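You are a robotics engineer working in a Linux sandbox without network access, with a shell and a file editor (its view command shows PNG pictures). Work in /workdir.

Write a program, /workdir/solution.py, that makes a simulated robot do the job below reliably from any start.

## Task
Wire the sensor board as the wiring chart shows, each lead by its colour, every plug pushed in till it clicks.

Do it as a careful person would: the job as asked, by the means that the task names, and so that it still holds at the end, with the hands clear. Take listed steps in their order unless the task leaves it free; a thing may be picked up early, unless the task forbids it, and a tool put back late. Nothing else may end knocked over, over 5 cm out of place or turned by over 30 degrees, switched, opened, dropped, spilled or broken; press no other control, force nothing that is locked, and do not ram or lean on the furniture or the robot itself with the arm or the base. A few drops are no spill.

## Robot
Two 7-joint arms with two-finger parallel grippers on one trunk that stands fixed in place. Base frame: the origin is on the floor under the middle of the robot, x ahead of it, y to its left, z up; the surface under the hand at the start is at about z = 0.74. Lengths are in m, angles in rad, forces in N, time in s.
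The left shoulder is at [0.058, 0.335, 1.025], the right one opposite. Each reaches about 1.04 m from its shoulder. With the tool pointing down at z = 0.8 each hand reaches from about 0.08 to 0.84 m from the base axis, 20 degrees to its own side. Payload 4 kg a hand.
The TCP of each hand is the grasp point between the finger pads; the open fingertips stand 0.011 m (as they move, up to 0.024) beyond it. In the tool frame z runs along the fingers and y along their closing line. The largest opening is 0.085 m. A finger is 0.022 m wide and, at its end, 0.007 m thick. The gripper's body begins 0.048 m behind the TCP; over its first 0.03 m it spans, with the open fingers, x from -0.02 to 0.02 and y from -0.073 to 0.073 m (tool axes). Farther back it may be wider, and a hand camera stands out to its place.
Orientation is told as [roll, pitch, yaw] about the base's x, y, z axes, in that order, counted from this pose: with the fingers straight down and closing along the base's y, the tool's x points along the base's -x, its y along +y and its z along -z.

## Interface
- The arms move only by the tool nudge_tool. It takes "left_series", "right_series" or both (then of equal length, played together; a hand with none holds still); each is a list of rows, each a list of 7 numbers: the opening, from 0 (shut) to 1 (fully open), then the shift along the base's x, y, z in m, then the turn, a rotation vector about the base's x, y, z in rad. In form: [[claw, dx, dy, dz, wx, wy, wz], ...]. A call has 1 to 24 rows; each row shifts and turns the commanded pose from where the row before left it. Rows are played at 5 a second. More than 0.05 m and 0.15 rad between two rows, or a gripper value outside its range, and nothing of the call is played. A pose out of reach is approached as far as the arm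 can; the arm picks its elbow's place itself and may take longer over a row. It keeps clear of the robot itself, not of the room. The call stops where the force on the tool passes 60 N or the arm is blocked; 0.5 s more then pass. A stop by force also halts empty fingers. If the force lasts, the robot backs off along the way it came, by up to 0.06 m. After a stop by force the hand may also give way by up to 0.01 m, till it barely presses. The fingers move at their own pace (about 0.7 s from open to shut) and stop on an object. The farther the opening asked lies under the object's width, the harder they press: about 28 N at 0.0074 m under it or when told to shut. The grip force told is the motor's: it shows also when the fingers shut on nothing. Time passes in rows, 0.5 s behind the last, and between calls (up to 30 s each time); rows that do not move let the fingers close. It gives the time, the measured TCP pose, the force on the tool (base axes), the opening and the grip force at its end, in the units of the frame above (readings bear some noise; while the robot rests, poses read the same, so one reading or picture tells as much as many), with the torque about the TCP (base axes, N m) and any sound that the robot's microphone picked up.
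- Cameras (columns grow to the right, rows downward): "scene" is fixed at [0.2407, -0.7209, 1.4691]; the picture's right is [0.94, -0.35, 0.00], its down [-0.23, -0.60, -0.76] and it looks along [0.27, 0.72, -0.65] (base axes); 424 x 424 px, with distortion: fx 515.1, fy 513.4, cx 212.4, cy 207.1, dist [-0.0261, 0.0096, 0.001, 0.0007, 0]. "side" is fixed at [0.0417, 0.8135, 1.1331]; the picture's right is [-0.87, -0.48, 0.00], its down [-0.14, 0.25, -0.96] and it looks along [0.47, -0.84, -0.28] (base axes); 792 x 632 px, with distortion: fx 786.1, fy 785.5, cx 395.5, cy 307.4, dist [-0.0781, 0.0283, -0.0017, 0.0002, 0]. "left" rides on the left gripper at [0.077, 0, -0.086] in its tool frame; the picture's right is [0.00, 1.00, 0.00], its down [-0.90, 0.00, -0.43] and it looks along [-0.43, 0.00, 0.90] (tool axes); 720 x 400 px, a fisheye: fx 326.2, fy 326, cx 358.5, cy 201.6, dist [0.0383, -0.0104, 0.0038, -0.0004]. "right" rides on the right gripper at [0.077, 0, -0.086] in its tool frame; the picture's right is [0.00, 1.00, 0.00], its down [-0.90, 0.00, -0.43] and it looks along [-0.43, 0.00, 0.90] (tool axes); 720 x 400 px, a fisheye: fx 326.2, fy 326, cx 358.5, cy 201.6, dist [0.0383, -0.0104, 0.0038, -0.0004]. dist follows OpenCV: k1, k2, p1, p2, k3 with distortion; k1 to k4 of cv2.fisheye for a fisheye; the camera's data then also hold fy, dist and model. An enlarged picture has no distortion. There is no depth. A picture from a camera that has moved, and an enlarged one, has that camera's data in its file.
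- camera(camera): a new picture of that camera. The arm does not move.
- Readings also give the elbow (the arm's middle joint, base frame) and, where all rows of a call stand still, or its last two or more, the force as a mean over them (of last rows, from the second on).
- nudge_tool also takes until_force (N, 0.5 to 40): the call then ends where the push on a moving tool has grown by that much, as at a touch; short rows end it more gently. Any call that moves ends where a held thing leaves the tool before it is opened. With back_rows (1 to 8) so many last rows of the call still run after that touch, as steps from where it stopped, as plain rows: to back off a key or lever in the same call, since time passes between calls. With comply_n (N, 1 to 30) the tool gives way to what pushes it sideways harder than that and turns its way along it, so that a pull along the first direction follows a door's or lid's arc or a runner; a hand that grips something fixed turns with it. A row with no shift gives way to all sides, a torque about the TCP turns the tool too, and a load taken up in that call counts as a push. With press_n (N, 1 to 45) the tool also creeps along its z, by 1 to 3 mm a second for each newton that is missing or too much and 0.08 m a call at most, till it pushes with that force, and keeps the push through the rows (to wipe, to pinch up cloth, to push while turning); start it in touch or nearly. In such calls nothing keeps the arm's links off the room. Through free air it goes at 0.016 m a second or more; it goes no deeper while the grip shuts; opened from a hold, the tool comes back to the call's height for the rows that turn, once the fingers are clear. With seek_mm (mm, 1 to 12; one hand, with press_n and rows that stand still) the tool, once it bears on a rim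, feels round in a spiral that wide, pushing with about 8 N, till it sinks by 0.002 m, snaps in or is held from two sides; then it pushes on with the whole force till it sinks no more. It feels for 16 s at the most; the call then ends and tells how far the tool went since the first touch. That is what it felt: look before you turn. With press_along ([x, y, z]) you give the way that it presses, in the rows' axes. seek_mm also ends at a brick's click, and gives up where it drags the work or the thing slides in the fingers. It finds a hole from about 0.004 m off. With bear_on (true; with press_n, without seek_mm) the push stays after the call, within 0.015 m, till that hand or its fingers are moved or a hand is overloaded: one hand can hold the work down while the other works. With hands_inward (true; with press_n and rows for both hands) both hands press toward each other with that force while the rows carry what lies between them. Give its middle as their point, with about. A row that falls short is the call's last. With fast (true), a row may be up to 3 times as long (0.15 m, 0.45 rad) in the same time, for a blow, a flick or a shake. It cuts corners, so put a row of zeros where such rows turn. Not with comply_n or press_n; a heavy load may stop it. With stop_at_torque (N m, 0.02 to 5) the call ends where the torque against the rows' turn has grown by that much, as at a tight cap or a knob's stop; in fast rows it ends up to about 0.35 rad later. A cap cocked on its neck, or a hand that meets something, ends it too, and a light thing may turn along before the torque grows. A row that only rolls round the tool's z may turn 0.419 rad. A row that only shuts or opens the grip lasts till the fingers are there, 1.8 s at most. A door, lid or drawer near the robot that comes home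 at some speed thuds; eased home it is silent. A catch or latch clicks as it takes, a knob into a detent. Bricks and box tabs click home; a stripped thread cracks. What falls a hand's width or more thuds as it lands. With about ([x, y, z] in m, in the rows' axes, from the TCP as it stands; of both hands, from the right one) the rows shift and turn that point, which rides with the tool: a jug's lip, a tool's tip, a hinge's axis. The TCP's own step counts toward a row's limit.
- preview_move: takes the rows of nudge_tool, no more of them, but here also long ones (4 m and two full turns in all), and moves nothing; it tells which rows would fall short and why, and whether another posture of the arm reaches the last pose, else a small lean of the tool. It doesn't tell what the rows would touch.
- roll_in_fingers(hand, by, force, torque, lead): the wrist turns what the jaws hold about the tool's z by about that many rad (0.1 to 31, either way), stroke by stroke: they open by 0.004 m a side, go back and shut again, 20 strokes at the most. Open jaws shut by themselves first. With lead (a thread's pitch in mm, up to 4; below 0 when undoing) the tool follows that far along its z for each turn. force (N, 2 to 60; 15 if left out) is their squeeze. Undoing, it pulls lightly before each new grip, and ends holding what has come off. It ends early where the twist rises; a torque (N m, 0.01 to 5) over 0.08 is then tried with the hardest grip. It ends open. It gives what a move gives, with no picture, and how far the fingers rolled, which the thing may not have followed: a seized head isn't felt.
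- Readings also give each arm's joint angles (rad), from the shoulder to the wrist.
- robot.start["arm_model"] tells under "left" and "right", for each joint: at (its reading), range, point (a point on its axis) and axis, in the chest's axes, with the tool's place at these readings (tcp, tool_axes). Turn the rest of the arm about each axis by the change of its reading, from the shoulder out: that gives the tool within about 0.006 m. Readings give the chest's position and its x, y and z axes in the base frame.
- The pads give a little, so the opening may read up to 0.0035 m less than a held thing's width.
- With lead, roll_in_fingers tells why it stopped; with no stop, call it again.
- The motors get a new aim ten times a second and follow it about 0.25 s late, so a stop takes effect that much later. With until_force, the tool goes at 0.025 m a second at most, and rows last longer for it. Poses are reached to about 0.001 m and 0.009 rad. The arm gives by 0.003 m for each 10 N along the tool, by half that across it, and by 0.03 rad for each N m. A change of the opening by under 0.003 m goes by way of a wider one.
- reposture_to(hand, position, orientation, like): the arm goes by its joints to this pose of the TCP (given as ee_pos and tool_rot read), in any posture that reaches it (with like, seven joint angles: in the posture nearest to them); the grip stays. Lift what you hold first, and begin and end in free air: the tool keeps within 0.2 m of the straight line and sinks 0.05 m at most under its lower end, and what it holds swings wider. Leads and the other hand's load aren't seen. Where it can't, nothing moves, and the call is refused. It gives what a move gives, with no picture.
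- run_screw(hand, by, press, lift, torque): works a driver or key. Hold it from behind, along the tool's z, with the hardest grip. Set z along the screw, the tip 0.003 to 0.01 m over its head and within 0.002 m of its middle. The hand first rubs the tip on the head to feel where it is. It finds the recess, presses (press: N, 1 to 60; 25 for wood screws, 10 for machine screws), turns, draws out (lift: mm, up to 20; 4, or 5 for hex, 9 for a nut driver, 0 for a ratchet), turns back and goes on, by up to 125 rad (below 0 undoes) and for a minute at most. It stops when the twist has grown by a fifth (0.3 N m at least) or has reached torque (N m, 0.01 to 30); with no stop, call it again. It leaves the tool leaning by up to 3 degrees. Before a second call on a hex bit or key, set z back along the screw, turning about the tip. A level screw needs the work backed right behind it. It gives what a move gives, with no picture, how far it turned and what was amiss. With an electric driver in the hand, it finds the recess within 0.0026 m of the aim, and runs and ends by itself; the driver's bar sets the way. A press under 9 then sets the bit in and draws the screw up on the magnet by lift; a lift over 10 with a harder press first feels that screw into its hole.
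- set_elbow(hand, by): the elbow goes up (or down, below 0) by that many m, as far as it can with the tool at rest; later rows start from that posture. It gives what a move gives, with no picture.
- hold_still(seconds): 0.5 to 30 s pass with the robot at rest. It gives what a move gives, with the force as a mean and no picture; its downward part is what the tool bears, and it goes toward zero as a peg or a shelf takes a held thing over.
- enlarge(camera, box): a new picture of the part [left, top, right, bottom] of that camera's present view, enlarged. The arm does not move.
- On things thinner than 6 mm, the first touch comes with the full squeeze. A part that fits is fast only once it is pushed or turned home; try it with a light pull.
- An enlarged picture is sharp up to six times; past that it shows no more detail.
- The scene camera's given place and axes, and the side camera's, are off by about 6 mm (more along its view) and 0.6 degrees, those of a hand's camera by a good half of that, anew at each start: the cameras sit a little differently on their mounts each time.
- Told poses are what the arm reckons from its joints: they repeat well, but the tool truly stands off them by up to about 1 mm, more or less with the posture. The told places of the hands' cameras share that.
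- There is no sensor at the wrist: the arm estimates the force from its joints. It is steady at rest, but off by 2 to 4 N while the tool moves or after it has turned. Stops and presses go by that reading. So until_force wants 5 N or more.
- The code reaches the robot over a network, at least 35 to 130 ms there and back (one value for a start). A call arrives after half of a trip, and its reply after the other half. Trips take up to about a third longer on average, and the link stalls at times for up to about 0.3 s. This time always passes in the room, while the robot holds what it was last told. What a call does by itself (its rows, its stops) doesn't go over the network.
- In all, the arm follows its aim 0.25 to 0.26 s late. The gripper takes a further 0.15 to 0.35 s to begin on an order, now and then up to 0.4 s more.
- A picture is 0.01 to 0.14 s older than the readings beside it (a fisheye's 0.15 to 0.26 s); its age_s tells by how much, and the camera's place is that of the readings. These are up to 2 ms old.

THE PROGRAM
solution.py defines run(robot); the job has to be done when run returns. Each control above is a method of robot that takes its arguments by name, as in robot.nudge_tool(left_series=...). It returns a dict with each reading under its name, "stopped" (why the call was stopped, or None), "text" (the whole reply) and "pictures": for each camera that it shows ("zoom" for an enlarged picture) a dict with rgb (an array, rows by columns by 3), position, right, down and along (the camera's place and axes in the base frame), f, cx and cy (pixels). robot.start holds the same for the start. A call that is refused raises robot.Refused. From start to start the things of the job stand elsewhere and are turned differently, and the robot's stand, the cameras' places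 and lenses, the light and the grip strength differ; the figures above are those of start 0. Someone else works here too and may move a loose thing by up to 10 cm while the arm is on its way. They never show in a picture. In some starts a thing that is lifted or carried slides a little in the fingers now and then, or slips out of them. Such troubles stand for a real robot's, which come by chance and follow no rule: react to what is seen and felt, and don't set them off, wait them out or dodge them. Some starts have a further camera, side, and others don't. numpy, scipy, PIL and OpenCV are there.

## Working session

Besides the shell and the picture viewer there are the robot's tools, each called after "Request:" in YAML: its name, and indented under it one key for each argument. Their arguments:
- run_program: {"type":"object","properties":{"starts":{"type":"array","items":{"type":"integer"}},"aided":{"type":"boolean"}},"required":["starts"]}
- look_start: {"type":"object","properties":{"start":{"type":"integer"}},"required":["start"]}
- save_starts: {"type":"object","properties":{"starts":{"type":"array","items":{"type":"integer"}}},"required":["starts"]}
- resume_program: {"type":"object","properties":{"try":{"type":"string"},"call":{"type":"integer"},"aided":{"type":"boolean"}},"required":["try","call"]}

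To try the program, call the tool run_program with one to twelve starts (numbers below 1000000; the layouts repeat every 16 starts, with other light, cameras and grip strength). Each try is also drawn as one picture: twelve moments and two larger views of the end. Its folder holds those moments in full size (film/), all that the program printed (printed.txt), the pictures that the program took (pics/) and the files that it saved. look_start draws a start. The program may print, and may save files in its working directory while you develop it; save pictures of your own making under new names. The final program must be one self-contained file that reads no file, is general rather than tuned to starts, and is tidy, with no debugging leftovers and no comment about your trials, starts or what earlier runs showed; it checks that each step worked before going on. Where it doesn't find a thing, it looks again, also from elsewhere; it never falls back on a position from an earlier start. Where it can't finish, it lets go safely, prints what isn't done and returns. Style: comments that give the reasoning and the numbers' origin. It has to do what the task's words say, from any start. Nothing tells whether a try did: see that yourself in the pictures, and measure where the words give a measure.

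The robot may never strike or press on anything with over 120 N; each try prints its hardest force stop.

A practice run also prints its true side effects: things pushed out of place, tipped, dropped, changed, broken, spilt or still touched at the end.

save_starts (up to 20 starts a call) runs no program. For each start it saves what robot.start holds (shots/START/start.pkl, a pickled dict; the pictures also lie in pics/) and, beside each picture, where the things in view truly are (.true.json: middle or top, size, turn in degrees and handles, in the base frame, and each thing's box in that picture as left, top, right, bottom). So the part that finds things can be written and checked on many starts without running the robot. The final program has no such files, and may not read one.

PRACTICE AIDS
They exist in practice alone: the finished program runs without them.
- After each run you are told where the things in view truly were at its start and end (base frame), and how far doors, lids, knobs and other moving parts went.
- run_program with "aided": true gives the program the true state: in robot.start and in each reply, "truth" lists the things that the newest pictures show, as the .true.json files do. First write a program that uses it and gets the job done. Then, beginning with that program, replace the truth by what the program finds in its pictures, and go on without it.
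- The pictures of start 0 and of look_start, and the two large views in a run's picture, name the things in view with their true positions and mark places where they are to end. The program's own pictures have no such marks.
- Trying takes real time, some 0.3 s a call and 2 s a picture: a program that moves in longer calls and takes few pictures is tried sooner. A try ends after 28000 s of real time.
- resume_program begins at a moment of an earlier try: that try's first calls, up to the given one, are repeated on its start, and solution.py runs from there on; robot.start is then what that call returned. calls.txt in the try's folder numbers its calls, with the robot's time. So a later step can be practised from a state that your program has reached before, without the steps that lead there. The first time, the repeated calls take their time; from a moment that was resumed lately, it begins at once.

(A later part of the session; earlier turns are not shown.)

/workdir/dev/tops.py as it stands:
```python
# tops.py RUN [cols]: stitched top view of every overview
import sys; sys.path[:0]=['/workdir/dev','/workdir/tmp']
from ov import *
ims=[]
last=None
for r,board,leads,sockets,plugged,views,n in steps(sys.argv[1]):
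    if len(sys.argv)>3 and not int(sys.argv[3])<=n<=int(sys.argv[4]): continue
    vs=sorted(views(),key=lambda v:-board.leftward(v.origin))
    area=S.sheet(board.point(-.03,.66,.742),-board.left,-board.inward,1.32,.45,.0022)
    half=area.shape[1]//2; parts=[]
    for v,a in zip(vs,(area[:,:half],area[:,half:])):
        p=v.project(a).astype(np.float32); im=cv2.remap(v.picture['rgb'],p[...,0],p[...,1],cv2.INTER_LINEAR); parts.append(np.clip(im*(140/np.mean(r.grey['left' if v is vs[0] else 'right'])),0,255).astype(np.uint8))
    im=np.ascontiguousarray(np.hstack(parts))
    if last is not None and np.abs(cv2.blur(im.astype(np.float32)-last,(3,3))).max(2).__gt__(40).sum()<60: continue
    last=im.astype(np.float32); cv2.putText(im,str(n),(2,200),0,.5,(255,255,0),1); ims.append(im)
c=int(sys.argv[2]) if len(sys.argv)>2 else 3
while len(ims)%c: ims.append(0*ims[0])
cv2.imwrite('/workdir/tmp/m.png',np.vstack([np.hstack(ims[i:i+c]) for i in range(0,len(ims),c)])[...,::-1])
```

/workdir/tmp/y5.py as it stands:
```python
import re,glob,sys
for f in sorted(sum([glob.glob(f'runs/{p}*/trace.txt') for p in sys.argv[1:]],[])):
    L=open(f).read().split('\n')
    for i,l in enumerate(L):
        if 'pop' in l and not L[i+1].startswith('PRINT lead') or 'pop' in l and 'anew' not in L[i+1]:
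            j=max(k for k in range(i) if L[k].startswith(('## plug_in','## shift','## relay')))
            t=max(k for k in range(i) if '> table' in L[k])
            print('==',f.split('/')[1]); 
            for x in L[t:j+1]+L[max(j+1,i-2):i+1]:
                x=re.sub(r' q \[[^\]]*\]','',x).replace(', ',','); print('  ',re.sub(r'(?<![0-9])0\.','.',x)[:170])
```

```bash
cd /workdir; cat src/a_head.py src/f_arms.py
```

```text
"""Wire the sensor board as its chart shows.

The program calibrates both hand cameras on the robot's own finger pads, finds
the sockets, reads the chart and the device labels, and then plugs in one lead
after the other. Each plug is gripped from above, measured in the fingers, set
before its socket and pushed in until it clicks. Lengths are in m, angles in
rad, forces in N; all places are in the base frame unless a comment says else.
"""
import re
from collections import Counter, namedtuple
from functools import cached_property, partial
from itertools import chain, islice

import cv2
import numpy as np
from scipy import ndimage
from scipy.optimize import least_squares, linear_sum_assignment, minimize
from scipy.sparse.csgraph import dijkstra
from scipy.spatial.transform import Rotation

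HANDS = ("left", "right")
SIDE = {"left": 1.0, "right": -1.0}
UP = np.array([0.0, 0.0, 1.0])

# The robot, from its description.
TABLE_Z = 0.74
MAX_OPENING = 0.085
TOOL_DOWN = np.diag([-1.0, 1.0, -1.0])
CAMERA_IN_TOOL = np.array([0.077, 0.0, -0.086])
FINGER_HALF_WIDTH = 0.011
FINGER_THICKNESS = 0.007

# The parts, measured in enlarged pictures. A plug, counted from its tip: black
# nose to 11 mm, steel collar to 22 mm, then the coloured body and its boot.
PLUG_RADIUS = 0.0075
NOSE_RADIUS = 0.004
CABLE_RADIUS = 0.0022
PLUG_PROFILE = ((0.022, 0.0072), (0.043, 0.0072), (0.046, 0.0042), (0.055, 0.0032))
PLUG_LENGTH = PLUG_PROFILE[-1][0]
BODY_AT = 0.033
LYING_Z = TABLE_Z + PLUG_RADIUS
CABLE_Z = TABLE_Z + CABLE_RADIUS
# The shortest and the longest cable, boot to boot. It holds its plug out for about 70 mm.
CABLE_LENGTH, LONGEST_CABLE = 0.54, 0.61
STIFF_LENGTH = PLUG_LENGTH + 0.07
# All sockets lie in one upright plane, 50 mm over the table.
SOCKET_Z = TABLE_Z + 0.05
SEATED_DEPTH = 0.011
PORT_PITCH = 0.034
PORT_COUNT = 6
# The rail carries devices from 0.15 to 0.42 m on both sides of the block.
DEVICES_AT = 0.29
# The table's front edge lies this far before the sockets.
TABLE_DEPTH = 0.35
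# The chart stands roughly this far behind the block and this high.
CHART_BEHIND = 0.2
CHART_Z = TABLE_Z + 0.16

# A hue in degrees, and how far from it a pixel's hue may be.
Colour = namedtuple("Colour", "hue spread")
Lead = namedtuple("Lead", "name colour sockets")
Plug = namedtuple("Plug", "tip axis score")
# A place to take hold of a lead. axis and slack lead along it to the plug's tip,
# gap is how high over the table the fingertips stay, and risk is 0 if nothing
# is in their way, else 1 or more.
Handle = namedtuple("Handle", "point axis radius slack gap risk", defaults=(0.0,))

BLOCK_YELLOW = Colour(47.0, 12.0)


class Setback(Exception):
    """A step did not work; the job can go on after a new look."""


class GiveUp(Exception):
    """The job cannot go on."""


# A fit that breaks down on an odd picture is a setback like any other.
SETBACKS = (Setback, ValueError, IndexError, cv2.error)


def unit(v):
    v = np.asarray(v, float)
    return v / np.linalg.norm(v, axis=-1, keepdims=True)


def heading(yaw, pitch=0.0):
    return np.array([np.cos(yaw) * np.cos(pitch), np.sin(yaw) * np.cos(pitch), np.sin(pitch)])


def yaw_of(v):
    return float(np.arctan2(v[1], v[0]))


def excess(value):
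    return np.maximum(value, 0.0)


def wrap(angle):
    return (angle + np.pi) % (2 * np.pi) - np.pi


def frame(axis):
    """Rows: the axis, the level direction to its left, and the one above it."""
    left = unit(np.cross(UP, axis))
    return np.array([axis, left, np.cross(axis, left)])


def grid(*ranges):
    return np.stack(np.meshgrid(*ranges, indexing="ij"), -1).reshape(-1, len(ranges))


def disc(diameter):
    return cv2.getStructuringElement(cv2.MORPH_ELLIPSE, (diameter | 1, diameter | 1))


def blobs(mask, least_area):
    """The (column, row) pixels of each connected patch, the largest first."""
    count, labels, stats, _ = cv2.connectedComponentsWithStats(mask.astype(np.uint8))
    large = [i for i in range(1, count) if stats[i, cv2.CC_STAT_AREA] >= least_area]
    large.sort(key=lambda i: -stats[i, cv2.CC_STAT_AREA])
    return [np.argwhere(labels == i)[:, ::-1].astype(float) for i in large]


# ---------------------------------------------------------------- arms

# With the wrist as it starts, its last joint is at its limit when the hand
# faces the board. The flipped wrist (joints 5 and 7 half a turn on, joint 6
# mirrored, elbow outward) leaves nearly half a turn free each way. The flip is
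# made with the hand tilted almost into line with the forearm, where it is short.
FLIP_PLACE = np.array([0.47, 0.33, 1.05])
FLIP_TILT = 0.8
FLIPPED = [-1.7, 0.42, -2.07, 2.31, -1.83, -0.57, -1.27]
PARK_PLACE = np.array([0.32, 0.56, 1.1])
SHOULDER = np.array([0.058, 0.335, 1.025])
WRIST_BEHIND_TCP = 0.31


def mirrored(point, hand):
    return point * [1, SIDE[hand], 1]


def tool_rot(yaw, tilt=0.0, roll=0.0):
    """The hand faces yaw, with its camera behind; tilt swings the fingers forward."""
    return Rotation.from_euler("ZXY", [yaw, roll, -tilt]).as_matrix() @ TOOL_DOWN


def tool_angles(hand, rot):
    """Yaw, tilt and roll. Yaw is counted so that no turn passes the wrist's
    stop, which lies where the hand faces its own elbow."""
    yaw, roll, pitch = Rotation.from_matrix(rot @ TOOL_DOWN).as_euler("ZXY")
    forearm = -0.7 * SIDE[hand]
    return np.array([forearm + wrap(yaw - forearm), -pitch, roll])


def strain_at(hand, wrist, yaw):
    """0 for an easy pose, 1 to 2 near the arm's limits, more beyond them. From
    shoulder to wrist the two links allow 0.24 to 0.735 m; the hand can face up
    to 2.9 rad away from its arm's bearing."""
    arm = wrist - mirrored(SHOULDER, hand)
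    length = np.linalg.norm(arm, axis=-1)
    twist = np.abs(wrap(yaw - np.arctan2(arm[..., 1], arm[..., 0])))
    return (12 * excess(length - 0.64) + 300 * excess(length - 0.72)
            + 12 * excess(0.33 - length) + 1.5 * excess(twist - 2.3))


def strain(hand, pose):
    tcp, rot = pose
    return strain_at(hand, tcp - WRIST_BEHIND_TCP * rot[:, 2], tool_angles(hand, rot)[0])


def other(hand):
    return HANDS[1 - HANDS.index(hand)]


def raised(pose, by):
    return pose[0] + by * UP, pose[1]


def camera_pose(place, rot):
    return place - rot @ CAMERA_IN_TOOL, rot


class Arms:
    """Moves by poses, (TCP, rotation), and pictures with corrected cameras."""

    def __init__(self, robot):
        self.robot = robot
        self.state = robot.start
        self.opening = {hand: MAX_OPENING for hand in HANDS}
        self.grey, self.offset = {}, {}
        self.sounds = Counter()

    def pose(self, hand):
        rot = Rotation.from_euler("xyz", self.state[hand + "_tool_rot"]).as_matrix() @ TOOL_DOWN
        return np.array(self.state[hand + "_ee_pos"]), rot

    def width(self, hand):
        return self.state[hand + "_opening"]

    def heard(self, *sounds):
        """How often these sounds came since they were last asked for."""
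        return sum(self.sounds.pop(sound, 0) for sound in sounds)

    def _note(self, reply):
        self.sounds.update(re.findall("[a-z]+", str(reply.get("heard", ""))))
        return reply

    def angles(self, hand):
        """As tool_angles, but the last joint tells on which side of its stop the
        hand is. It reads 0 where the hand faces along the forearm, about 1.2 rad inward."""
        angles = tool_angles(hand, self.pose(hand)[1])
        about = -SIDE[hand] * (self.state[hand + "_joint angles"][6] + 1.2)
        return np.r_[about + wrap(angles[0] - about), angles[1:]]

    def _rows(self, hand, poses, step, turn):
        rows, (tcp, rot), end = [], self.pose(hand), self.angles(hand)
        for goal, goal_rot in poses:
            start, end = end, tool_angles(hand, goal_rot)
            # The elbow can make room for a small turn, which so never goes the long way round.
            if abs(wrap(end[0] - start[0])) < 0.8:
                end[0] = start[0] + wrap(end[0] - start[0])
            count = int(max(np.linalg.norm(goal - tcp) / step, np.abs(end - start).sum() / turn)) + 1
            shift = (goal - tcp) / count
            for angles in np.linspace(start, end, count + 1)[1:]:
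                after = tool_rot(*angles)
                rows.append([self.opening[hand] / MAX_OPENING, *map(float, shift),
                             *map(float, Rotation.from_matrix(after @ rot.T).as_rotvec())])
                rot = after
            tcp = goal
        return rows

    def play(self, hand, rows, **options):
        self.state = self._note(self.robot.nudge_tool(**{hand + "_series": rows}, **options))
        if "left the tool" in str(self.state["stopped"]):
            raise Setback(f"a lead slipped out of the {hand} hand")

    def move(self, hand, *poses, opening=None, step=0.045, turn=0.145, settle=False, within=0.006):
        """Through the poses in straight lines. A picture is up to 0.26 s older than
        its readings and the arm lags as much, so settle waits two rows more."""
        if opening is not None:
            self.opening[hand] = opening
        goal, goal_rot = poses[-1]
        # Rows count from the commanded pose, which lies off the true one after a
        # touch; a second go makes up for that.
        for way in (poses, poses[-1:]):
            rows = self._rows(hand, way, step, turn) + [self._still(hand)] * (2 if settle else 0)
            for first in range(0, len(rows), 24):
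                self.play(hand, rows[first:first + 24])
                if self.state["stopped"]:
                    raise Setback(f"the {hand} hand was {self.state['stopped']}")
            tcp, rot = self.pose(hand)
            if np.linalg.norm(tcp - goal) < within and Rotation.from_matrix(rot @ goal_rot.T).magnitude() < 10 * within:
                return
        raise Setback(f"the {hand} hand fell short of its goal")

    def _still(self, hand):
        return [self.opening[hand] / MAX_OPENING] + [0.0] * 6

    def feel(self, hand, shift, force, step=0.004):
        """A slow straight move that ends when the push has grown by that force."""
        tcp, rot = self.pose(hand)
        self.play(hand, self._rows(hand, [(tcp + shift, rot)], step, 1.0), until_force=force)
        return bool(self.state["stopped"])

    def tow(self, hand, poses, force):
        """Slowly through the poses; False if it ends early because the pull has grown by that force."""
        rows = self._rows(hand, poses, 0.03, 0.1)
        for first in range(0, len(rows), 24):
            self.play(hand, rows[first:first + 24], until_force=force)
            if self.state["stopped"]:
                return False
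        return True

    def grip(self, hand, opening):
        self.opening[hand] = opening
        self.play(hand, [self._still(hand)] * 2)

    def can_reach(self, hand, *poses):
        try:
            reply = self._note(self.robot.preview_move(**{hand + "_series": self._rows(hand, poses, 1.0, 1.5)}))
        except self.robot.Refused:
            return False
        return "would fall short" not in reply["text"]

    def flip(self, hand):
        """Into the flipped posture, unless shoulder and wrist are still in it. The
        arm leaves it when a high, near pose takes its elbow over the shoulder."""
        for further in (0.0, 0.1, -0.1):
            joints = self.state[hand + "_joint angles"]
            if joints[1] > 0 > joints[5]:
                return
            place, tilt = mirrored(FLIP_PLACE, hand), FLIP_TILT + further
            # Joints at their ends may keep the hand a few cm off that place.
            self.move(hand, (place, tool_rot(0.0, tilt)), within=0.1)
            try:
                self.state = self._note(self.robot.reposture_to(hand=hand, position=place.tolist(), orientation=[0.0, -tilt, 0.0], like=FLIPPED))
            except self.robot.Refused as refusal:
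                print(f"The {hand} wrist did not flip: {refusal}.")

    def park(self, hand):
        park = mirrored(PARK_PLACE, hand)
        if np.linalg.norm(self.pose(hand)[0] - park) > 0.02:
            self.flip(hand)
            self.move(hand, (park, tool_rot(0.0)), opening=MAX_OPENING)

    def call_up(self, hand):
        """This hand is to work next, so the other gets out of its way."""
        self.park(other(hand))
        self.flip(hand)

    def calibrate(self, hand, picture):
        self.grey[hand] = table_grey(picture)
        self.offset[hand], quality = camera_offset(View(picture, self.grey[hand]), *self.pose(hand), self.width(hand))
        # Pads that are found score 0.7 or more, on any background.
        return quality > 0.62

    def view(self, hand, picture):
        return View(picture, self.grey[hand], self.pose(hand)[1] @ self.offset[hand])

    def look(self, hand):
        return self.view(hand, self._note(self.robot.camera(camera=hand))["pictures"][hand])

    def zoom(self, hand, point, size):
        """An enlarged picture, size pixels of the fisheye's wide, round a point."""
        tcp, rot = self.pose(hand)
        first = self.robot.start["pictures"][hand]
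        first_rot = Rotation.from_euler("xyz", self.robot.start[hand + "_tool_rot"]).as_matrix() @ TOOL_DOWN
        # Carry the point back to where the camera stood for its first picture.
        local = (point - tcp) @ rot - self.offset[hand]
        pixel = View(first, self.grey[hand]).project(self.robot.start[hand + "_ee_pos"] + first_rot @ local)
        left, top = np.clip(pixel - size / 2, 0, np.array(first["rgb"].shape[1::-1]) - size).astype(int).tolist()
        reply = self._note(self.robot.enlarge(camera=hand, box=[left, top, left + size, top + size]))
        return self.view(hand, reply["pictures"]["zoom"])
```

```bash
cd /workdir; sed -n 1,330p src/i_job.py
```

```text
# ---------------------------------------------------------------- the job

# Ten plugs need ten steps; the rest is for clearing the way and for setbacks.
MOST_STEPS = 80
# If this many of the best poses are out of reach, the others will be too.
MOST_PREVIEWS = 12
# A plugged cable lies in a loop that reaches this far from the board.
LOOP_DEPTH = 0.27
# A latch takes at about 13 N, and the force reading may be off by 8 N. The arm
# gives under that push, so it aims this far beyond the plug's seat.
PUSH, OVERTRAVEL = 22.0, 0.017
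# A latch lets go at 12 N; a loose lead that is dragged needs far less than this.
TUG = 8.0
# Held this high by one plug, a lead hangs clear of the table.
HOIST = 0.71
# At that height the hand gets this far from its shoulder, seen from above.
HOIST_REACH = 0.68
# Camera places for the overview, as (before the board, to the hand's side). From
# 0.41 m up each shows half the table from its front edge to the rail.
LOOKOUTS = ((0.32, 0.16), (0.28, 0.24), (0.3, 0.15))


# A hoisted lead is lifted over foot and comes down at landing. One that others
# lay on (covered) may catch in their loops.
Flight = namedtuple("Flight", "foot landing covered")
# For a plugged socket: the hand that did it, its roll, and the socket's place as that arm reckons it.
Seat = namedtuple("Seat", "hand roll point")


def beyond_hoist(hand, points):
    return excess(np.linalg.norm((points - mirrored(SHOULDER, hand))[..., :2], axis=-1) - HOIST_REACH)


class Job:
    """Looks over the table, does the most fitting step, and looks again. A step
    either plugs one plug in or shifts one to where it can be gripped."""

    def __init__(self, arms, survey):
        self.arms, self.board, self.leads, self.sockets = arms, survey.board, survey.leads, survey.sockets
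        self.table = None
        # The Seat of each socket that holds its plug.
        self.plugged = {}
        # Since leads were last moved: 1 for each failed try to push a plug home, 2 for a good one.
        self.pressed = Counter()
        self.holding = {}
        # As (lead, place): where a step was begun in vain, and where no plug was after all.
        self.balked, self.phantoms = [], []
        # Steps since a lead's last plug went in, and setbacks in a row.
        self.detours = Counter()
        self.setbacks = 0
        self.relaid = Counter()

    def open_sockets(self):
        return [name for name in self.sockets if name not in self.plugged]

    def free_sockets(self, lead):
        return [name for name in lead.sockets if name not in self.plugged]

    def seated(self, lead=None):
        return [self.sockets[name] for name in self.plugged if lead is None or name in lead.sockets]

    def seated_plug(self, socket):
        return Plug(socket + SEATED_DEPTH * self.board.inward, self.board.inward, 1.0)

    def anchor(self, lead):
        """Where the cable leaves the lead's seated plug, if it has one."""
        return next((boot_end(self.seated_plug(socket)) for socket in self.seated(lead)), None)

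    # ---- looking

    def look_over(self):
        """After a setback the table is seen from elsewhere."""
        arms, board, views = self.arms, self.board, []
        front, aside = LOOKOUTS[self.setbacks % len(LOOKOUTS)]
        for hand in sorted(HANDS, key=lambda h: SIDE[h] * board.leftward(arms.pose(h)[0])):
            arms.flip(hand)
            place = board.point(front, aside * SIDE[hand], TABLE_Z + 0.41)
            arms.move(hand, camera_pose(place, tool_rot(board.yaw)), opening=MAX_OPENING, settle=True)
            views.append(arms.look(hand))
        self.table = Table(views, board, {lead: self.seated(lead) for lead in self.leads}, self.phantoms)

    def check_seated(self):
        """Look closely at the block and at each side's devices, and forget the plugs that have come out."""
        arms, board = self.arms, self.board
        for left in (DEVICES_AT, 0.0, -DEVICES_AT):
            near = [(lead, name) for lead in self.leads for name in lead.sockets if name in self.plugged
                    and abs(board.leftward(self.sockets[name]) - left) <= DEVICES_AT / 2]
            hand = HANDS[int(board.point(0, left, 0)[1] < 0)]
            if near:
                look_at_face(arms, hand, board, left)
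            for lead, name in near:
                if not shows_plugged(arms.zoom(hand, self.sockets[name], 150), board, lead, self.sockets[name]):
                    print(f"{lead.name}: has come out of {name}.")
                    del self.plugged[name]

    # ---- choosing; a cost of 1 is about the bother of one more step

    def lead_cost(self, lead):
        """A begun lead is finished first. Then comes the lead most at risk: near the
        board the seated plugs will bar the way to it, and near the table's edge it
        may be pushed off. It waits if its loop would lie on other leads' plugs."""
        board, plugs = self.board, self.table.plugs
        if len(self.free_sockets(lead)) == 1:
            return 0.7 * self.detours[lead] - 8
        right, left = sorted(board.leftward(self.sockets[name]) for name in lead.sockets)
        covered = sum(excess(LOOP_DEPTH - board.front(plug.tip)) for each in self.leads if each is not lead
                      for plug in plugs[each] if right - 0.04 < board.leftward(body_of(plug)) < left + 0.04)
        fronts = [board.front(body_of(plug)) for plug in plugs[lead]] or [0.2]
        return self.detours[lead] + 30 * min(max(fronts), 2 * (TABLE_DEPTH + 0.02 - max(fronts))) + 9 * covered

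    def doubt(self, lead, point):
        return sum(each is lead and np.linalg.norm(place - point) < 0.02 for each, place in self.balked)

    def choices(self, lead):
        """(cost, step) for all that may be done for this lead. A step returns
        False if it proves out of reach before it begins."""
        free = self.free_sockets(lead)
        loose = self.table.plugs[lead]
        # Shifting grows dearer each time, so that a doubtful grip gets its close look in the end.
        shift_cost = 3.0 + 0.4 * self.detours[lead]
        if len(loose) < len(free):
            yield shift_cost + 1, partial(self.shift, lead, None)
        for name in (name for name in lead.sockets if name in self.plugged):
            yield self.relay_cost(lead, name), partial(self.relay, lead, name)
        landings = {(hand, name): self.landing(hand, lead, name) for hand in HANDS for name in free}
        for plug in loose:
            burden, foot, covered = self.extraction(lead, plug)
            yield burden + shift_cost + 0.5 * self.doubt(lead, body_of(plug)), partial(self.shift, lead, plug)
            way = way_in(self.board, self.seated(), handle_on(plug, GRIPS_AT[0]))
            if way is None:
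                continue
            poses, handle = way
            held = into_tool(plug_at(handle), poses[-1])
            crowded = all(self.table.access(lead, handle_on(plug, at)).risk for at in GRIPS_AT)
            cost = burden + 3 * crowded + 4 * self.doubt(lead, body_of(plug)) + 0.7 * (len(poses) > 1)
            for (hand, name), (bother, landing) in landings.items():
                roll = self.roll_for(hand, held, self.sockets[name])
                home = holding_pose(held, self.sockets[name], self.board.yaw, roll)
                effort = max(strain(hand, poses[0]), strain(hand, poses[-1])) + strain(hand, home) + 2 * abs(roll)
                flight = None
                if foot is not None:
                    bother += beyond_hoist(hand, foot) * (4 + 8 * burden)
                    flight = Flight(self.within_hoist(hand, foot), landing, covered)
                if effort < 4:
                    nearness = 0.1 * abs(self.sockets[name][1] - SIDE[hand] * SHOULDER[1])
                    yield cost + bother + 0.5 * effort + nearness, partial(self.plug_in, hand, lead, plug, name, flight)

    def extraction(self, lead, plug):
        """The cost of taking a wholly loose lead by this plug, the place over which it is
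        then hoisted (none if it stays low), and whether it is covered. The cable keeps
        its fold, which is a hook: hoisted from under a loose lead, it may fling that
        off the table. So the plug's strand should lie on top and be peeled back to
        over the fold; the other strand then slides out lengthwise."""
        if len(self.free_sockets(lead)) < 2:
            return 0.0, None, False
        fold, on_strand, on_rest = self.table.lie(lead, plug)
        unplugged = {each for each in self.leads if not self.seated(each)}
        if on_strand & unplugged or on_strand and on_rest & unplugged:
            return 8.0, None, True
        # Peeled back over a plugged lead, the strand would wind round it.
        foot = body_of(plug) if on_strand else fold
        foot = self.board.point(np.clip(self.board.front(foot), 0.13, 0.19), np.clip(self.board.leftward(foot), -0.48, 0.48), TABLE_Z)
        return 0.5 * bool(on_strand) + 2.5 * bool(on_rest & unplugged), foot, bool((on_strand | on_rest) - unplugged)

    def within_hoist(self, hand, foot):
        return foot - beyond_hoist(hand, foot) * self.board.left * np.sign(foot[1] - SIDE[hand] * SHOULDER[1])

    def relay_cost(self, lead, name):
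        """Laying a lead anew comes before shifting if its loose plug is not seen, else after
        some three steps in vain; and much later if a loose lead lies on it."""
        _, on_strand, on_rest = self.table.lie(lead, self.seated_plug(self.sockets[name]))
        under_loose = any(not self.seated(each) for each in on_strand | on_rest)
        return 3.7 + bool(self.table.plugs[lead]) + 3 * under_loose + 2 * self.relaid[lead]

    def awkwardness(self, tips, axes, sockets):
        """The cost of plugs lying so, if one of these sockets is to have them. The
        fingers want 30 mm round a plug, and the hand 100 mm to the board."""
        board = self.board
        points = tips - np.array([0.005, BODY_AT, PLUG_LENGTH])[:, None, None] * axes
        cost = 40 * excess(0.03 - self.table.room(points)).sum(0)
        cost += 15 * (excess(0.1 - board.front(points)) + excess(board.front(points) - 0.26)).sum(0)
        able = [hand for hand in HANDS for socket in sockets
                if strain_at(hand, socket + 0.32 * UP - 0.09 * board.inward, board.yaw) < 1] or HANDS
        wrists = points[1] + 0.32 * UP - 0.06 * axes
        return cost + np.min([strain_at(hand, wrists, np.arctan2(axes[:, 1], axes[:, 0])) for hand in able], 0)

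    def landing(self, hand, lead, name):
        """Where the lead's other plug is set down on the way to this socket, and
        what that costs; nowhere if it is seated already."""
        rest = [self.sockets[each] for each in self.free_sockets(lead) if each != name]
        if not rest:
            return 0.0, None
        board, socket = self.board, self.sockets[name]
        spots = np.array([board.point(*place, LYING_Z) for place in grid((0.13, 0.16), np.arange(-0.5, 0.51, 0.02))])
        away = (spots - socket) * [1, 1, 0]
        # From 0.5 m off the cable comes to lie nearly straight; nearer it would coil.
        cost = 7 * np.abs(np.linalg.norm(away, axis=1) - 0.5) + 0.2 * self.awkwardness(spots, unit(away), rest)
        cost += 3 * np.linalg.norm(spots - rest[0], axis=1)
        cost += 15 * beyond_hoist(hand, spots)
        for plug in (plug for each in self.leads if each is not lead for plug in self.table.plugs[each]):
            cost += 8 * excess(0.12 - np.linalg.norm(spots - 0.06 * unit(away) - body_of(plug), axis=1))
        return cost.min() - 0.7, spots[cost.argmin()]

    def roll_for(self, hand, held, socket):
        """The plug is round, so the hand may lean about it toward its own
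        shoulder; this brings far sockets within comfortable reach."""
        for roll in np.arange(0, 0.41, 0.1) * -SIDE[hand]:
            if strain(hand, holding_pose(held, socket, self.board.yaw, roll)) < 0.5:
                break
        return roll

    # ---- taking hold

    def hover(self, hand, lead, pose, handle):
        """From 55 mm over the grip the camera sees where the fingers will land.
        Things may have been moved since the overview, so only this picture is trusted."""
        self.balked.append((lead, handle.point))
        self.arms.move(hand, raised(pose, 0.14), raised(pose, 0.055), opening=HOVER_OPENING, settle=True)
        return self.arms.zoom(hand, handle.point, 220)

    def measure(self, lead, plug, view):
        measured = fit_lying_plug(view, lead.colour, plug)
        if measured is None:
            self.phantoms.append((lead, body_of(plug)))
            raise Setback(f"no plug of {lead.name} is plainly there")
        self.table.revise(lead, measured)
        return measured

    def clearest(self, lead, handles, view, patience):
        """The first of the handles that the fingers can take most freely. Once
        that many steps (patience) have not helped, more is risked with each."""
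        best = min((self.table.access(lead, each, view) for each in handles), key=lambda h: (h.risk, h.gap), default=None)
        if best is None or best.risk > 0.7 * excess(self.detours[lead] - patience):
            raise Setback(f"{lead.name} has no room for the fingers there")
        return best

    def descend(self, hand, pose, opening, spare=0.0, up=UP):
        """Ending 2.5 mm short, or that much (spare) more, does no harm."""
        arms = self.arms
        arms.grip(hand, opening)
        arms.move(hand, (pose[0] + 0.022 * up, pose[1]), step=0.015)
        stopped = arms.feel(hand, pose[0] - arms.pose(hand)[0], 12.0, 0.005)
        short = (arms.pose(hand)[0] - pose[0]) @ up
        if short > 0.0025 + spare:
            raise Setback("the fingers met something on their way down")
        if stopped and spare:
            arms.move(hand, raised(arms.pose(hand), 0.0006))

    def squeeze(self, hand, lead, handle, spare=0.0):
        """Pads give up to 3.5 mm: a plug reads 14 to 15 mm, a cable 1 to 5."""
        self.arms.grip(hand, 0.0)
        width = self.arms.width(hand)
        if not -0.0035 < width - 2 * handle.radius < 0.0012 + spare:
            raise Setback(f"the fingers shut to {1000 * width:.1f} mm on {lead.name}")
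        self.holding[hand] = lead

    def drawn_back(self, pose, axis, *distances):
        """The first move with a lead in the fingers. Drawn back, a plug slips out from
        under what lies or hangs over it; lifted at once, it would take that along."""
        for back in distances:
            drawn = pose[0] - back * axis + 0.01 * UP, pose[1]
            if self.board.front(drawn[0]) < 0.32 and clearance(self.board, self.seated(), drawn, CAGE) > 0.005:
                return drawn
        return raised(pose, 0.01)

    def let_go(self, hand):
        """Open by 3 mm a side, which keeps off the next port's plug, and draw back. A
        bent cable stays wedged in so narrow a gap, so it gets as much room as a plug."""
        arms = self.arms
        if arms.opening[hand] < NARROW:
            arms.grip(hand, max(arms.width(hand) + 0.0065, NARROW))
        self.holding.pop(hand, None)
        tcp, rot = arms.pose(hand)
        clear = tcp - 0.04 * rot[:, 2]
        arms.move(hand, (clear, rot), step=0.025)
        arms.move(hand, (clear - 0.02 * self.board.inward + 0.09 * UP, rot), opening=HOVER_OPENING, step=0.025)

    # ---- plugging in

    def way_to_socket(self, hand, held, grip, socket, flight):
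        """From the grip to 60 mm before the socket and 15 mm over it, where the camera sees
        the socket beyond the plug's nose. In three legs: up, across at full height, down."""
        board, roll = self.board, self.roll_for(hand, held, socket)
        over = holding_pose(held, socket - 0.075 * board.inward + 0.045 * UP, board.yaw, roll)
        before = holding_pose(held, socket - 0.06 * board.inward + 0.015 * UP, board.yaw, roll)
        # The nose stands 23 mm beyond the pads.
        drawn = self.drawn_back(grip, out_of_tool(held, grip).axis, 0.025)
        up = raised(drawn, 0.07)
        if flight is None:
            # Turning swings the stiff cable out behind, so near the table's edge the turn waits.
            start, end = board.front(up[0]), board.front(over[0])
            inward = [(up[0] + (over[0] - up[0]) * (start - 0.19) / (start - end), up[1])] if start > 0.21 else []
            return [drawn, up], inward, [over, before]
        # A lead that lies under another would be hooked round it when its plugs are
        # carried back over it. So it is lifted out whole and laid down on top.
        foot, landing, _ = flight
        rise = [drawn, up, aloft(hand, up[0] + 0.35 * (foot - up[0]), 0.22), aloft(hand, foot, 0.36), aloft(hand, foot, HOIST),
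                aloft(hand, foot + 0.1 * (landing - foot), HOIST)]
        return rise, [aloft(hand, landing, HOIST)], [aloft(hand, landing + 0.75 * (over[0] - landing), 0.42), over, before]

    def plug_in(self, hand, lead, plug, name, flight):
        arms, board, socket = self.arms, self.board, self.sockets[name]
        first = handle_on(plug, GRIPS_AT[0])
        poses, handle = way_in(board, self.seated(), first)
        held = into_tool(plug_at(handle), poses[-1])
        pushed = holding_pose(held, socket + 0.025 * board.inward, board.yaw, self.roll_for(hand, held, socket))
        arms.call_up(hand)
        if not arms.can_reach(hand, raised(poses[0], 0.14), *poses, *chain(*self.way_to_socket(hand, held, poses[-1], socket, flight)), pushed):
            return False
        view = self.hover(hand, lead, poses[0], first)
        plug = self.measure(lead, plug, view)
        way = way_in(board, self.seated(), self.clearest(lead, [handle_on(plug, at) for at in GRIPS_AT], view, 6))
        if way is None:
            raise Setback(f"a plug of {lead.name} lies too near the board")
        poses, handle = way
        if len(poses) == 1:
            self.descend(hand, poses[0], opening_for(handle), spare_for(handle))
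        else:
            self.descend(hand, poses[0], NARROW)
            arms.grip(hand, CAGE)
            arms.move(hand, *poses[1:], step=0.008, turn=0.08)
        self.squeeze(hand, lead, handle)
        self.carry_in(hand, lead, name, plug_at(handle), flight)
        return True

    def carry_in(self, hand, lead, name, plug, flight):
        """With this plug in the fingers: to its socket, in, and away."""
        arms = self.arms
```

```bash
cd /workdir; sed -n 330,610p src/i_job.py
```

```text
        arms = self.arms
        held = into_tool(plug, arms.pose(hand))
        rise, across, fall = self.way_to_socket(hand, held, arms.pose(hand), self.sockets[name], flight)
        if flight is not None and flight.covered:
            # A lead that is torn from the fingers flies far. So where the pull grows, it goes down.
            arms.move(hand, *rise, step=0.028, turn=0.12)
            if not arms.tow(hand, across, TUG):
                print(f"{lead.name}: is caught, and is laid down early.")
            rise = across = []
        arms.move(hand, *rise, *across, *fall, step=0.028, turn=0.12, settle=True)
        self.insert(hand, lead, name, held)
        tcp, rot = arms.pose(hand)
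        pads = tcp + (SOCKET_Z - tcp[2]) / rot[2, 2] * rot[:, 2]
        self.plugged[name] = Seat(hand, tool_angles(hand, rot)[2], self.board.point(0, self.board.leftward(pads), SOCKET_Z))
        self.balked, self.phantoms = ([entry for entry in each if entry[0] is not lead] for each in (self.balked, self.phantoms))
        self.detours[lead] = 0
        print(f"{lead.name}: clicked into {name}.")
        self.let_go(hand)

    def insert(self, hand, lead, name, held):
        arms, board, socket = self.arms, self.board, self.sockets[name]
        aim = socket
        # A socket forgives about 1.7 mm. The nose's height is what one camera tells
        # least well, so after two misses the aim goes higher, then lower.
        for higher in (0.0, 0.0, 0.0014, -0.0014):
            pose = arms.pose(hand)
            guess = out_of_tool(held, pose)
            view = arms.zoom(hand, guess.tip - 0.012 * board.inward, 150)
            # The plug may have slid or tipped in the fingers, or be gone.
            plug = fit_held_plug(view, lead.colour, guess)
            if arms.width(hand) < 0.011 or plug.score < 0.58 or abs(plug.axis[2]) > 0.3:
                raise Setback(f"the plug of {lead.name} is not squarely in the fingers")
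            held = into_tool(plug, pose)
            # Seen in the same picture as the plug, the socket shares the camera's error.
            aim = next((point for point, _ in find_sockets(view, board, socket, 0.005, 0.005)), aim)
            roll = self.roll_for(hand, held, socket)

            def at(front, up=0.0):
                return holding_pose(held, aim - front * board.inward + (higher + up) * UP, board.yaw, roll)

            if clearance(board, [], at(-SEATED_DEPTH), CAGE, BOARD_STEPS[:2]) < 0.003:
                raise Setback(f"the plug of {lead.name} is held so that the hand would meet the board")
            arms.move(hand, at(0.02, 0.012), at(0.005), step=0.012)
            arms.heard("snap", "click")
            arms.feel(hand, at(-SEATED_DEPTH - OVERTRAVEL)[0] - arms.pose(hand)[0], PUSH)
            if arms.heard("snap", "click"):
                return
            arms.move(hand, at(0.02), at(0.06, 0.015), step=0.012, settle=True)
        raise Setback(f"the plug of {lead.name} did not click into {name}")

    # ---- going back to a seated plug

    def seated_grip(self, name):
        """Far back on the body, so that the fingers stay off the board, and 3 mm deeper
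        than on the table, since a plug that stands out sags; for that the hand leans more."""
        _, roll, point = self.plugged[name]
        rot = tool_rot(self.board.yaw, TILT + 0.03, roll)
        return handle_on(self.seated_plug(point), max(GRIPS_AT)).point - 0.014 * rot[:, 2], rot

    def take_seated(self, name):
        arms, hand, pose = self.arms, self.plugged[name].hand, self.seated_grip(name)
        up = -pose[1][:, 2]
        back = pose[0] + 0.045 * up, pose[1]
        arms.call_up(hand)
        arms.move(hand, raised(back, 0.09), back, opening=NARROW)
        self.descend(hand, pose, NARROW, up=up)
        arms.grip(hand, 0.0)
        if arms.width(hand) < 0.011:
            raise Setback(f"the plug in {name} is not between the fingers")

    def push_home(self, name):
        """Take a plug in its socket again and push till it stops, also from 6 mm out."""
        hand = self.plugged[name].hand
        self.pressed[name] += 1
        self.take_seated(name)
        if not self.arms.feel(hand, (0.006 + OVERTRAVEL) * self.board.inward, PUSH):
            raise Setback(f"the plug in {name} could not be pushed home")
        self.pressed[name] += 1
        self.let_go(hand)

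    def relay(self, lead, name):
        """The loose plug is out of sight or hard to get at, but the seated one is not.
        So that is drawn out, and the lead is hoisted by it and laid down anew."""
        arms, board, socket = self.arms, self.board, self.sockets[name]
        (hand, _, point), grip = self.plugged[name], self.seated_grip(name)
        held, out = into_tool(self.seated_plug(point), grip), (grip[0] - 0.03 * board.inward, grip[1])
        foot = self.within_hoist(hand, board.point(0.16, board.leftward(socket), TABLE_Z))
        flight = Flight(foot, self.landing(hand, lead, name)[1], True)
        self.relaid[lead] += 1
        arms.call_up(hand)
        if not arms.can_reach(hand, raised(grip, 0.14), grip, *chain(*self.way_to_socket(hand, held, out, socket, flight))):
            return False
        self.take_seated(name)
        arms.move(hand, out, step=0.005)
        if not arms.heard("pop"):
            raise Setback(f"the plug in {name} did not come out")
        print(f"{lead.name}: is drawn out of {name}, to be laid anew.")
        del self.plugged[name]
        self.holding[hand] = lead
        self.carry_in(hand, lead, name, out_of_tool(held, arms.pose(hand)), flight)
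        return True

    # ---- shifting a plug that is covered, crowded, out of reach or over the edge

    def shift(self, lead, plug):
        arms, board, table = self.arms, self.board, self.table
        handles, end = table.handles(lead, plug, self.anchor(lead))
        options = []
        for handle in handles:
            cost = 8 * handle.slack + 2 * (self.doubt(lead, handle.point) + handle.risk + table.access(lead, handle).risk)
            for facing in (1, -1):
                pose = pinch(handle, facing)
                if np.isfinite(cost) and clearance(board, self.seated(), pose, opening_for(handle)) > 0.006:
                    options += [(cost + 0.3 * (facing < 0) + strain(hand, pose), handle, facing, hand)
                                for hand in HANDS if strain(hand, pose) < 2]
        for _, handle, facing, hand in sorted(options, key=lambda option: option[0])[:MOST_PREVIEWS]:
            pose = pinch(handle, facing)
            arms.call_up(hand)
            if arms.can_reach(hand, raised(pose, 0.14), pose):
                break
        else:
            return False
        view = self.hover(hand, lead, pose, handle)
        if handle.slack < PLUG_LENGTH:
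            near = [handle_on(self.measure(lead, plug, view), handle.slack)]
        else:
            near = cable_handles_near(view, lead, handle)
        near = [each for each in near if clearance(board, self.seated(), pinch(each, facing), opening_for(each)) > 0.002]
        handle = self.clearest(lead, near, view, 1)
        self.descend(hand, pinch(handle, facing), opening_for(handle), spare_for(handle))
        # Another cable may come along, since the pull on it is watched.
        self.squeeze(hand, lead, handle, 2 * CABLE_RADIUS * bool(handle.risk))
        self.lay_down(hand, lead, handle, end, partial(pinch, facing=facing))
        print(f"{lead.name}: shifted by a hold {1000 * handle.slack:.0f} mm from its tip.")
        return True

    def resting_spots(self, lead, handle, end, lift):
        """Where to lay the handle so that its plug comes to lie in the open, best
        first, each with the highest point of the way there. end is where the plug
        is, or None if the lead has been moved since the overview."""
        board, steps = self.board, np.arange(-0.26, 0.27, 0.02)
        dragged = handle.slack > STIFF_LENGTH
        moves = grid(steps, steps, [0.0] if dragged else np.arange(-1.5, 1.6, 0.3))
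        shifts, yaws = moves * [1, 1, 0], yaw_of(handle.axis) + moves[:, 2]
        spots, facing = handle.point + shifts, np.c_[np.cos(yaws), np.sin(yaws), 0 * yaws]
        cost = 4 * np.linalg.norm(shifts, axis=1) + 0.5 * np.abs(moves[:, 2])
        if dragged:
            # The plug only follows once the cable is taut, straight toward the hand.
            # The last part is laid down on the move, so that it stays straight.
            tails = (end - spots) * [1, 1, 0] + 1e-6
            axes, tops = unit(tails), spots - 0.4 * shifts + lift * UP
            cost += 40 * excess(handle.slack + 0.05 - np.linalg.norm(tails, axis=1))
        else:
            # A cable that is pushed back springs forward again.
            axes, tops = facing, spots + lift * UP
            cost += 3 * excess(-shifts @ handle.axis)
        cost += self.awkwardness(spots + handle.slack * axes, axes, [self.sockets[name] for name in self.free_sockets(lead)])
        cost += 40 * excess(0.03 - self.table.room(spots))
        allowed = (board.front(spots) > 0.07) & (board.front(spots) < 0.29) & (np.abs(board.leftward(spots)) < 0.5)
        anchor = self.anchor(lead)
        if anchor is not None:
            # A seated plug pops out at 12 N, so its cable keeps 50 mm of slack.
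            reach = max(CABLE_LENGTH + PLUG_LENGTH - handle.slack - 0.05, np.linalg.norm(handle.point - anchor))
            allowed &= np.linalg.norm([spots - anchor, tops - anchor], axis=2).max(0) < reach
        else:
            # A wholly loose lead slides along as it lies, and would fall once its fold hangs over the edge.
            margin = 0.0 if end is None else excess(TABLE_DEPTH - 0.03 - self.table.outermost(lead))
            cost += 100 * excess(-shifts @ board.inward - margin)
        return ((handle._replace(point=spots[i], axis=facing[i]), tops[i]) for i in np.argsort(cost) if allowed[i])

    def lay_down(self, hand, lead, handle, end, pose_for):
        """Carry the handle to a good spot, high enough that its plug clears other leads."""
        arms, board = self.arms, self.board
        # Neither end of the cable is lifted by much more than half its length.
        lift = np.clip(0.065 + 0.5 * min(handle.slack - PLUG_LENGTH, CABLE_LENGTH - handle.slack), 0.065, 0.17)
        down = pose_for(handle)
        drawn = self.drawn_back(arms.pose(hand), handle.axis, np.clip(handle.slack - 0.01, 0.0, 0.06), 0.025)
        way = [drawn, raised(drawn, 0.055)]
        poses = ((pose_for(spot), top - spot.point) for spot, top in self.resting_spots(lead, handle, end, lift))
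        fit = ((pose, rise) for pose, rise in poses if strain(hand, pose) < 1.5 and clearance(board, self.seated(), pose, NARROW) > 0.01
               and abs(tool_angles(hand, pose[1])[0] - arms.angles(hand)[0]) < 2)
        for pose, rise in islice(fit, 0, 3 * MOST_PREVIEWS, 3):
            if arms.can_reach(hand, way[-1], (pose[0] + rise, pose[1]), pose):
                way, down = way + [(pose[0] + rise, pose[1])], pose
                break
        # As the arm sets off its force reading jumps, so the first 5 mm are not watched.
        arms.move(hand, (arms.pose(hand)[0] + 0.005 * unit(drawn[0] - arms.pose(hand)[0] + 0.02 * UP), drawn[1]))
        if arms.tow(hand, way + [raised(down, 0.02)], TUG):
            arms.feel(hand, -0.018 * UP, 10.0)
        else:
            # The cable is caught on another lead. Slacken it by 30 mm and lay it down there.
            print(f"{lead.name}: is caught, and is laid down early.")
            tcp, rot = arms.pose(hand)
            back = (pose_for(handle)[0] - tcp) * [1, 1, 0]
            arms.move(hand, (tcp + back * 0.03 / max(np.linalg.norm(back), 0.03), rot), step=0.015)
            arms.feel(hand, (down[0][2] + 0.002 - tcp[2]) * UP, 10.0, 0.01)
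        self.let_go(hand)

    def recover(self):
        """After a setback: lay down what is still held, and lift the hands clear."""
        arms, board = self.arms, self.board
        for hand in HANDS:
            tcp, rot = arms.pose(hand)
            lead = self.holding.pop(hand, None)
            if lead is not None and arms.width(hand) > 0.001 and tcp[2] > TABLE_Z + 0.04:
                tcp = tcp - excess(0.12 - board.front(tcp)) * board.inward
                arms.move(hand, (tcp, rot), step=0.015)
                handle = Handle(np.r_[tcp[:2], LYING_Z], heading(tool_angles(hand, rot)[0]), PLUG_RADIUS, GRIPS_AT[0], LOW_GAP)
                self.lay_down(hand, lead, handle, None, plug_grip)
            elif tcp[2] < TABLE_Z + 0.2:
                self.let_go(hand)

    # ---- the whole

    def advance(self):
        """Look over the table and do the cheapest step that is within reach."""
        self.look_over()
        choices = [(self.lead_cost(lead) + cost, lead, step) for lead in self.leads if self.free_sockets(lead)
                   for cost, step in self.choices(lead)]
        for _, lead, step in sorted(choices, key=lambda choice: choice[0]):
            self.detours[lead] += 1
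            if step():
                return
            self.detours[lead] -= 1
        raise Setback("no loose plug or cable is seen within reach")

    def finish(self):
        """A tug by a later lead can draw a plug out by a few mm, without a sound and
        too little to be seen for sure. So each is pushed home once more."""
        self.check_seated()
        if not self.open_sockets():
            for name in sorted(self.plugged, key=lambda name: (self.plugged[name].hand, -self.sockets[name][1])):
                if self.pressed[name] < 2:
                    self.push_home(name)
            self.check_seated()
        return not self.open_sockets()

    def wire(self):
        """True once every plug has clicked and is seen in its socket."""
        for _ in range(MOST_STEPS):
            try:
                if self.setbacks:
                    self.recover()
                # A latch that lets go is heard to pop.
                if self.arms.heard("pop"):
                    self.check_seated()
                if self.open_sockets():
                    self.pressed.clear()
                    self.advance()
                elif self.finish():
                    return True
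                self.setbacks = 0
            except (*SETBACKS, self.arms.robot.Refused) as setback:
                print(f"Setback: {setback}.")
                self.setbacks += 1
        return False

    def withdraw(self):
        """Leave nothing in the fingers, and both hands well clear of the work."""
        for action in (self.recover, *(partial(self.arms.park, hand) for hand in HANDS)):
            try:
                action()
            except (*SETBACKS, self.arms.robot.Refused) as trouble:
                print(f"While withdrawing: {trouble}.")


def run(robot):
    arms = Arms(robot)
    survey = Survey(arms)
    try:
        survey.make()
    except (GiveUp, *SETBACKS, robot.Refused) as trouble:
        print(f"Nothing is wired: {trouble}.")
        return
    job = Job(arms, survey)
    done = job.wire()
    job.withdraw()
    if done:
        print("All leads are plugged in.")
    else:
        print("Not done: " + ", ".join(job.open_sockets() or ["the last check of the plugs"]) + ".")
```

```bash
cd /workdir; python3 tmp/y5.py 028 2>&1 | cut -c1-260 | head -70; python3 dev/tops.py 028_start143 4 200 300
```

```text
== 028_start142
      > table 4: 266/-311/78 93/-293/60
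      > extr 4 266 .0 190/-480
      > extr 4 93 .0 190/-480
   ## plug_in [right,lead 4,Plug(tip [.5337,-.3156,.7475] yaw 60 pitch .0 sc .84),port 4,[[.4206,-.531,.74],[.4806,-.5509,.7475],False]]
   ## squeeze [right,lead 4,H([.519,-.342] yaw 62 s .034)]
   270 nudge r t583 [.5164,-.3455,.7719] [.0,-.24,1.1] F [-1.8,1.3,11.6] op .0147
   271 nudge r t589 [.4285,-.5184,1.0739] [.0,-.69,-.46] F [1.2,1.5,-.8] op .0023 heard: pop
== 028_start142
      > table 4: 266/-311/78 93/-293/60
      > extr 4 266 .0 190/-480
      > extr 4 93 .0 190/-480
   ## plug_in [right,lead 4,Plug(tip [.5337,-.3156,.7475] yaw 60 pitch .0 sc .84),port 4,[[.4206,-.531,.74],[.4806,-.5509,.7475],False]]
   270 nudge r t583 [.5164,-.3455,.7719] [.0,-.24,1.1] F [-1.8,1.3,11.6] op .0147
   271 nudge r t589 [.4285,-.5184,1.0739] [.0,-.69,-.46] F [1.2,1.5,-.8] op .0023 heard: pop
   272 nudge r t594 [.4849,-.4245,1.3407] [.0,-1.08,-.2] F [2.2,.7,1.4] op .0023 heard: pop
== 028_start143
      > table 3: 201/68/-102 161/59/-96 | 5: 213/-165/78 235/-179/66
      > extr 3 201 .0 130/355
      > extr 3 161 .0 130/355
      > extr 5 213 .5 190/-165
      > extr 5 235 .5 190/-179
   ## plug_in [left,lead 3,Plug(tip [.4511,-.0673,.7475] yaw -102 pitch .0 sc .97),port 3,[[.5285,.2523,.74],[.5282,.3973,.7475],False]]
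   ## squeeze [left,lead 3,H([.462,-.03] yaw -101 s .034)]
   234 nudge l t503 [.462,-.0254,.7663] [.0,-.23,-1.76] F [1.1,-1.0,-.2] op .0147
   235 nudge l t509 [.5241,.232,1.0814] [.0,-.7,-.22] F [-7.2,-1.6,-4.2] op .0147 heard: pop,pop
== 028_start145
      > table 4: 52/-109/66 99/-97/60 | 5: 213/-189/120 252/-207/120
      > extr 4 52 8.0 None
      > extr 4 99 8.0 None
      > extr 5 213 8.0 None
      > extr 5 252 8.0 None
   ## plug_in [right,lead 4,Plug(tip [.6278,-.1681,.7475] yaw 60 pitch .0 sc .93),the device for port 4,None]
   ## squeeze [right,lead 4,H([.613,-.197] yaw 61 s .034)]
   158 nudge r t324 [.61,-.1996,.7667] [-.0,-.23,1.07] F [-.5,-.1,-1.8] op .0144
   159 nudge r t329 [.6129,-.4797,.8242] [.0,-.23,.0] F [-.6,5.0,-1.1] op .0144 heard: pop
```

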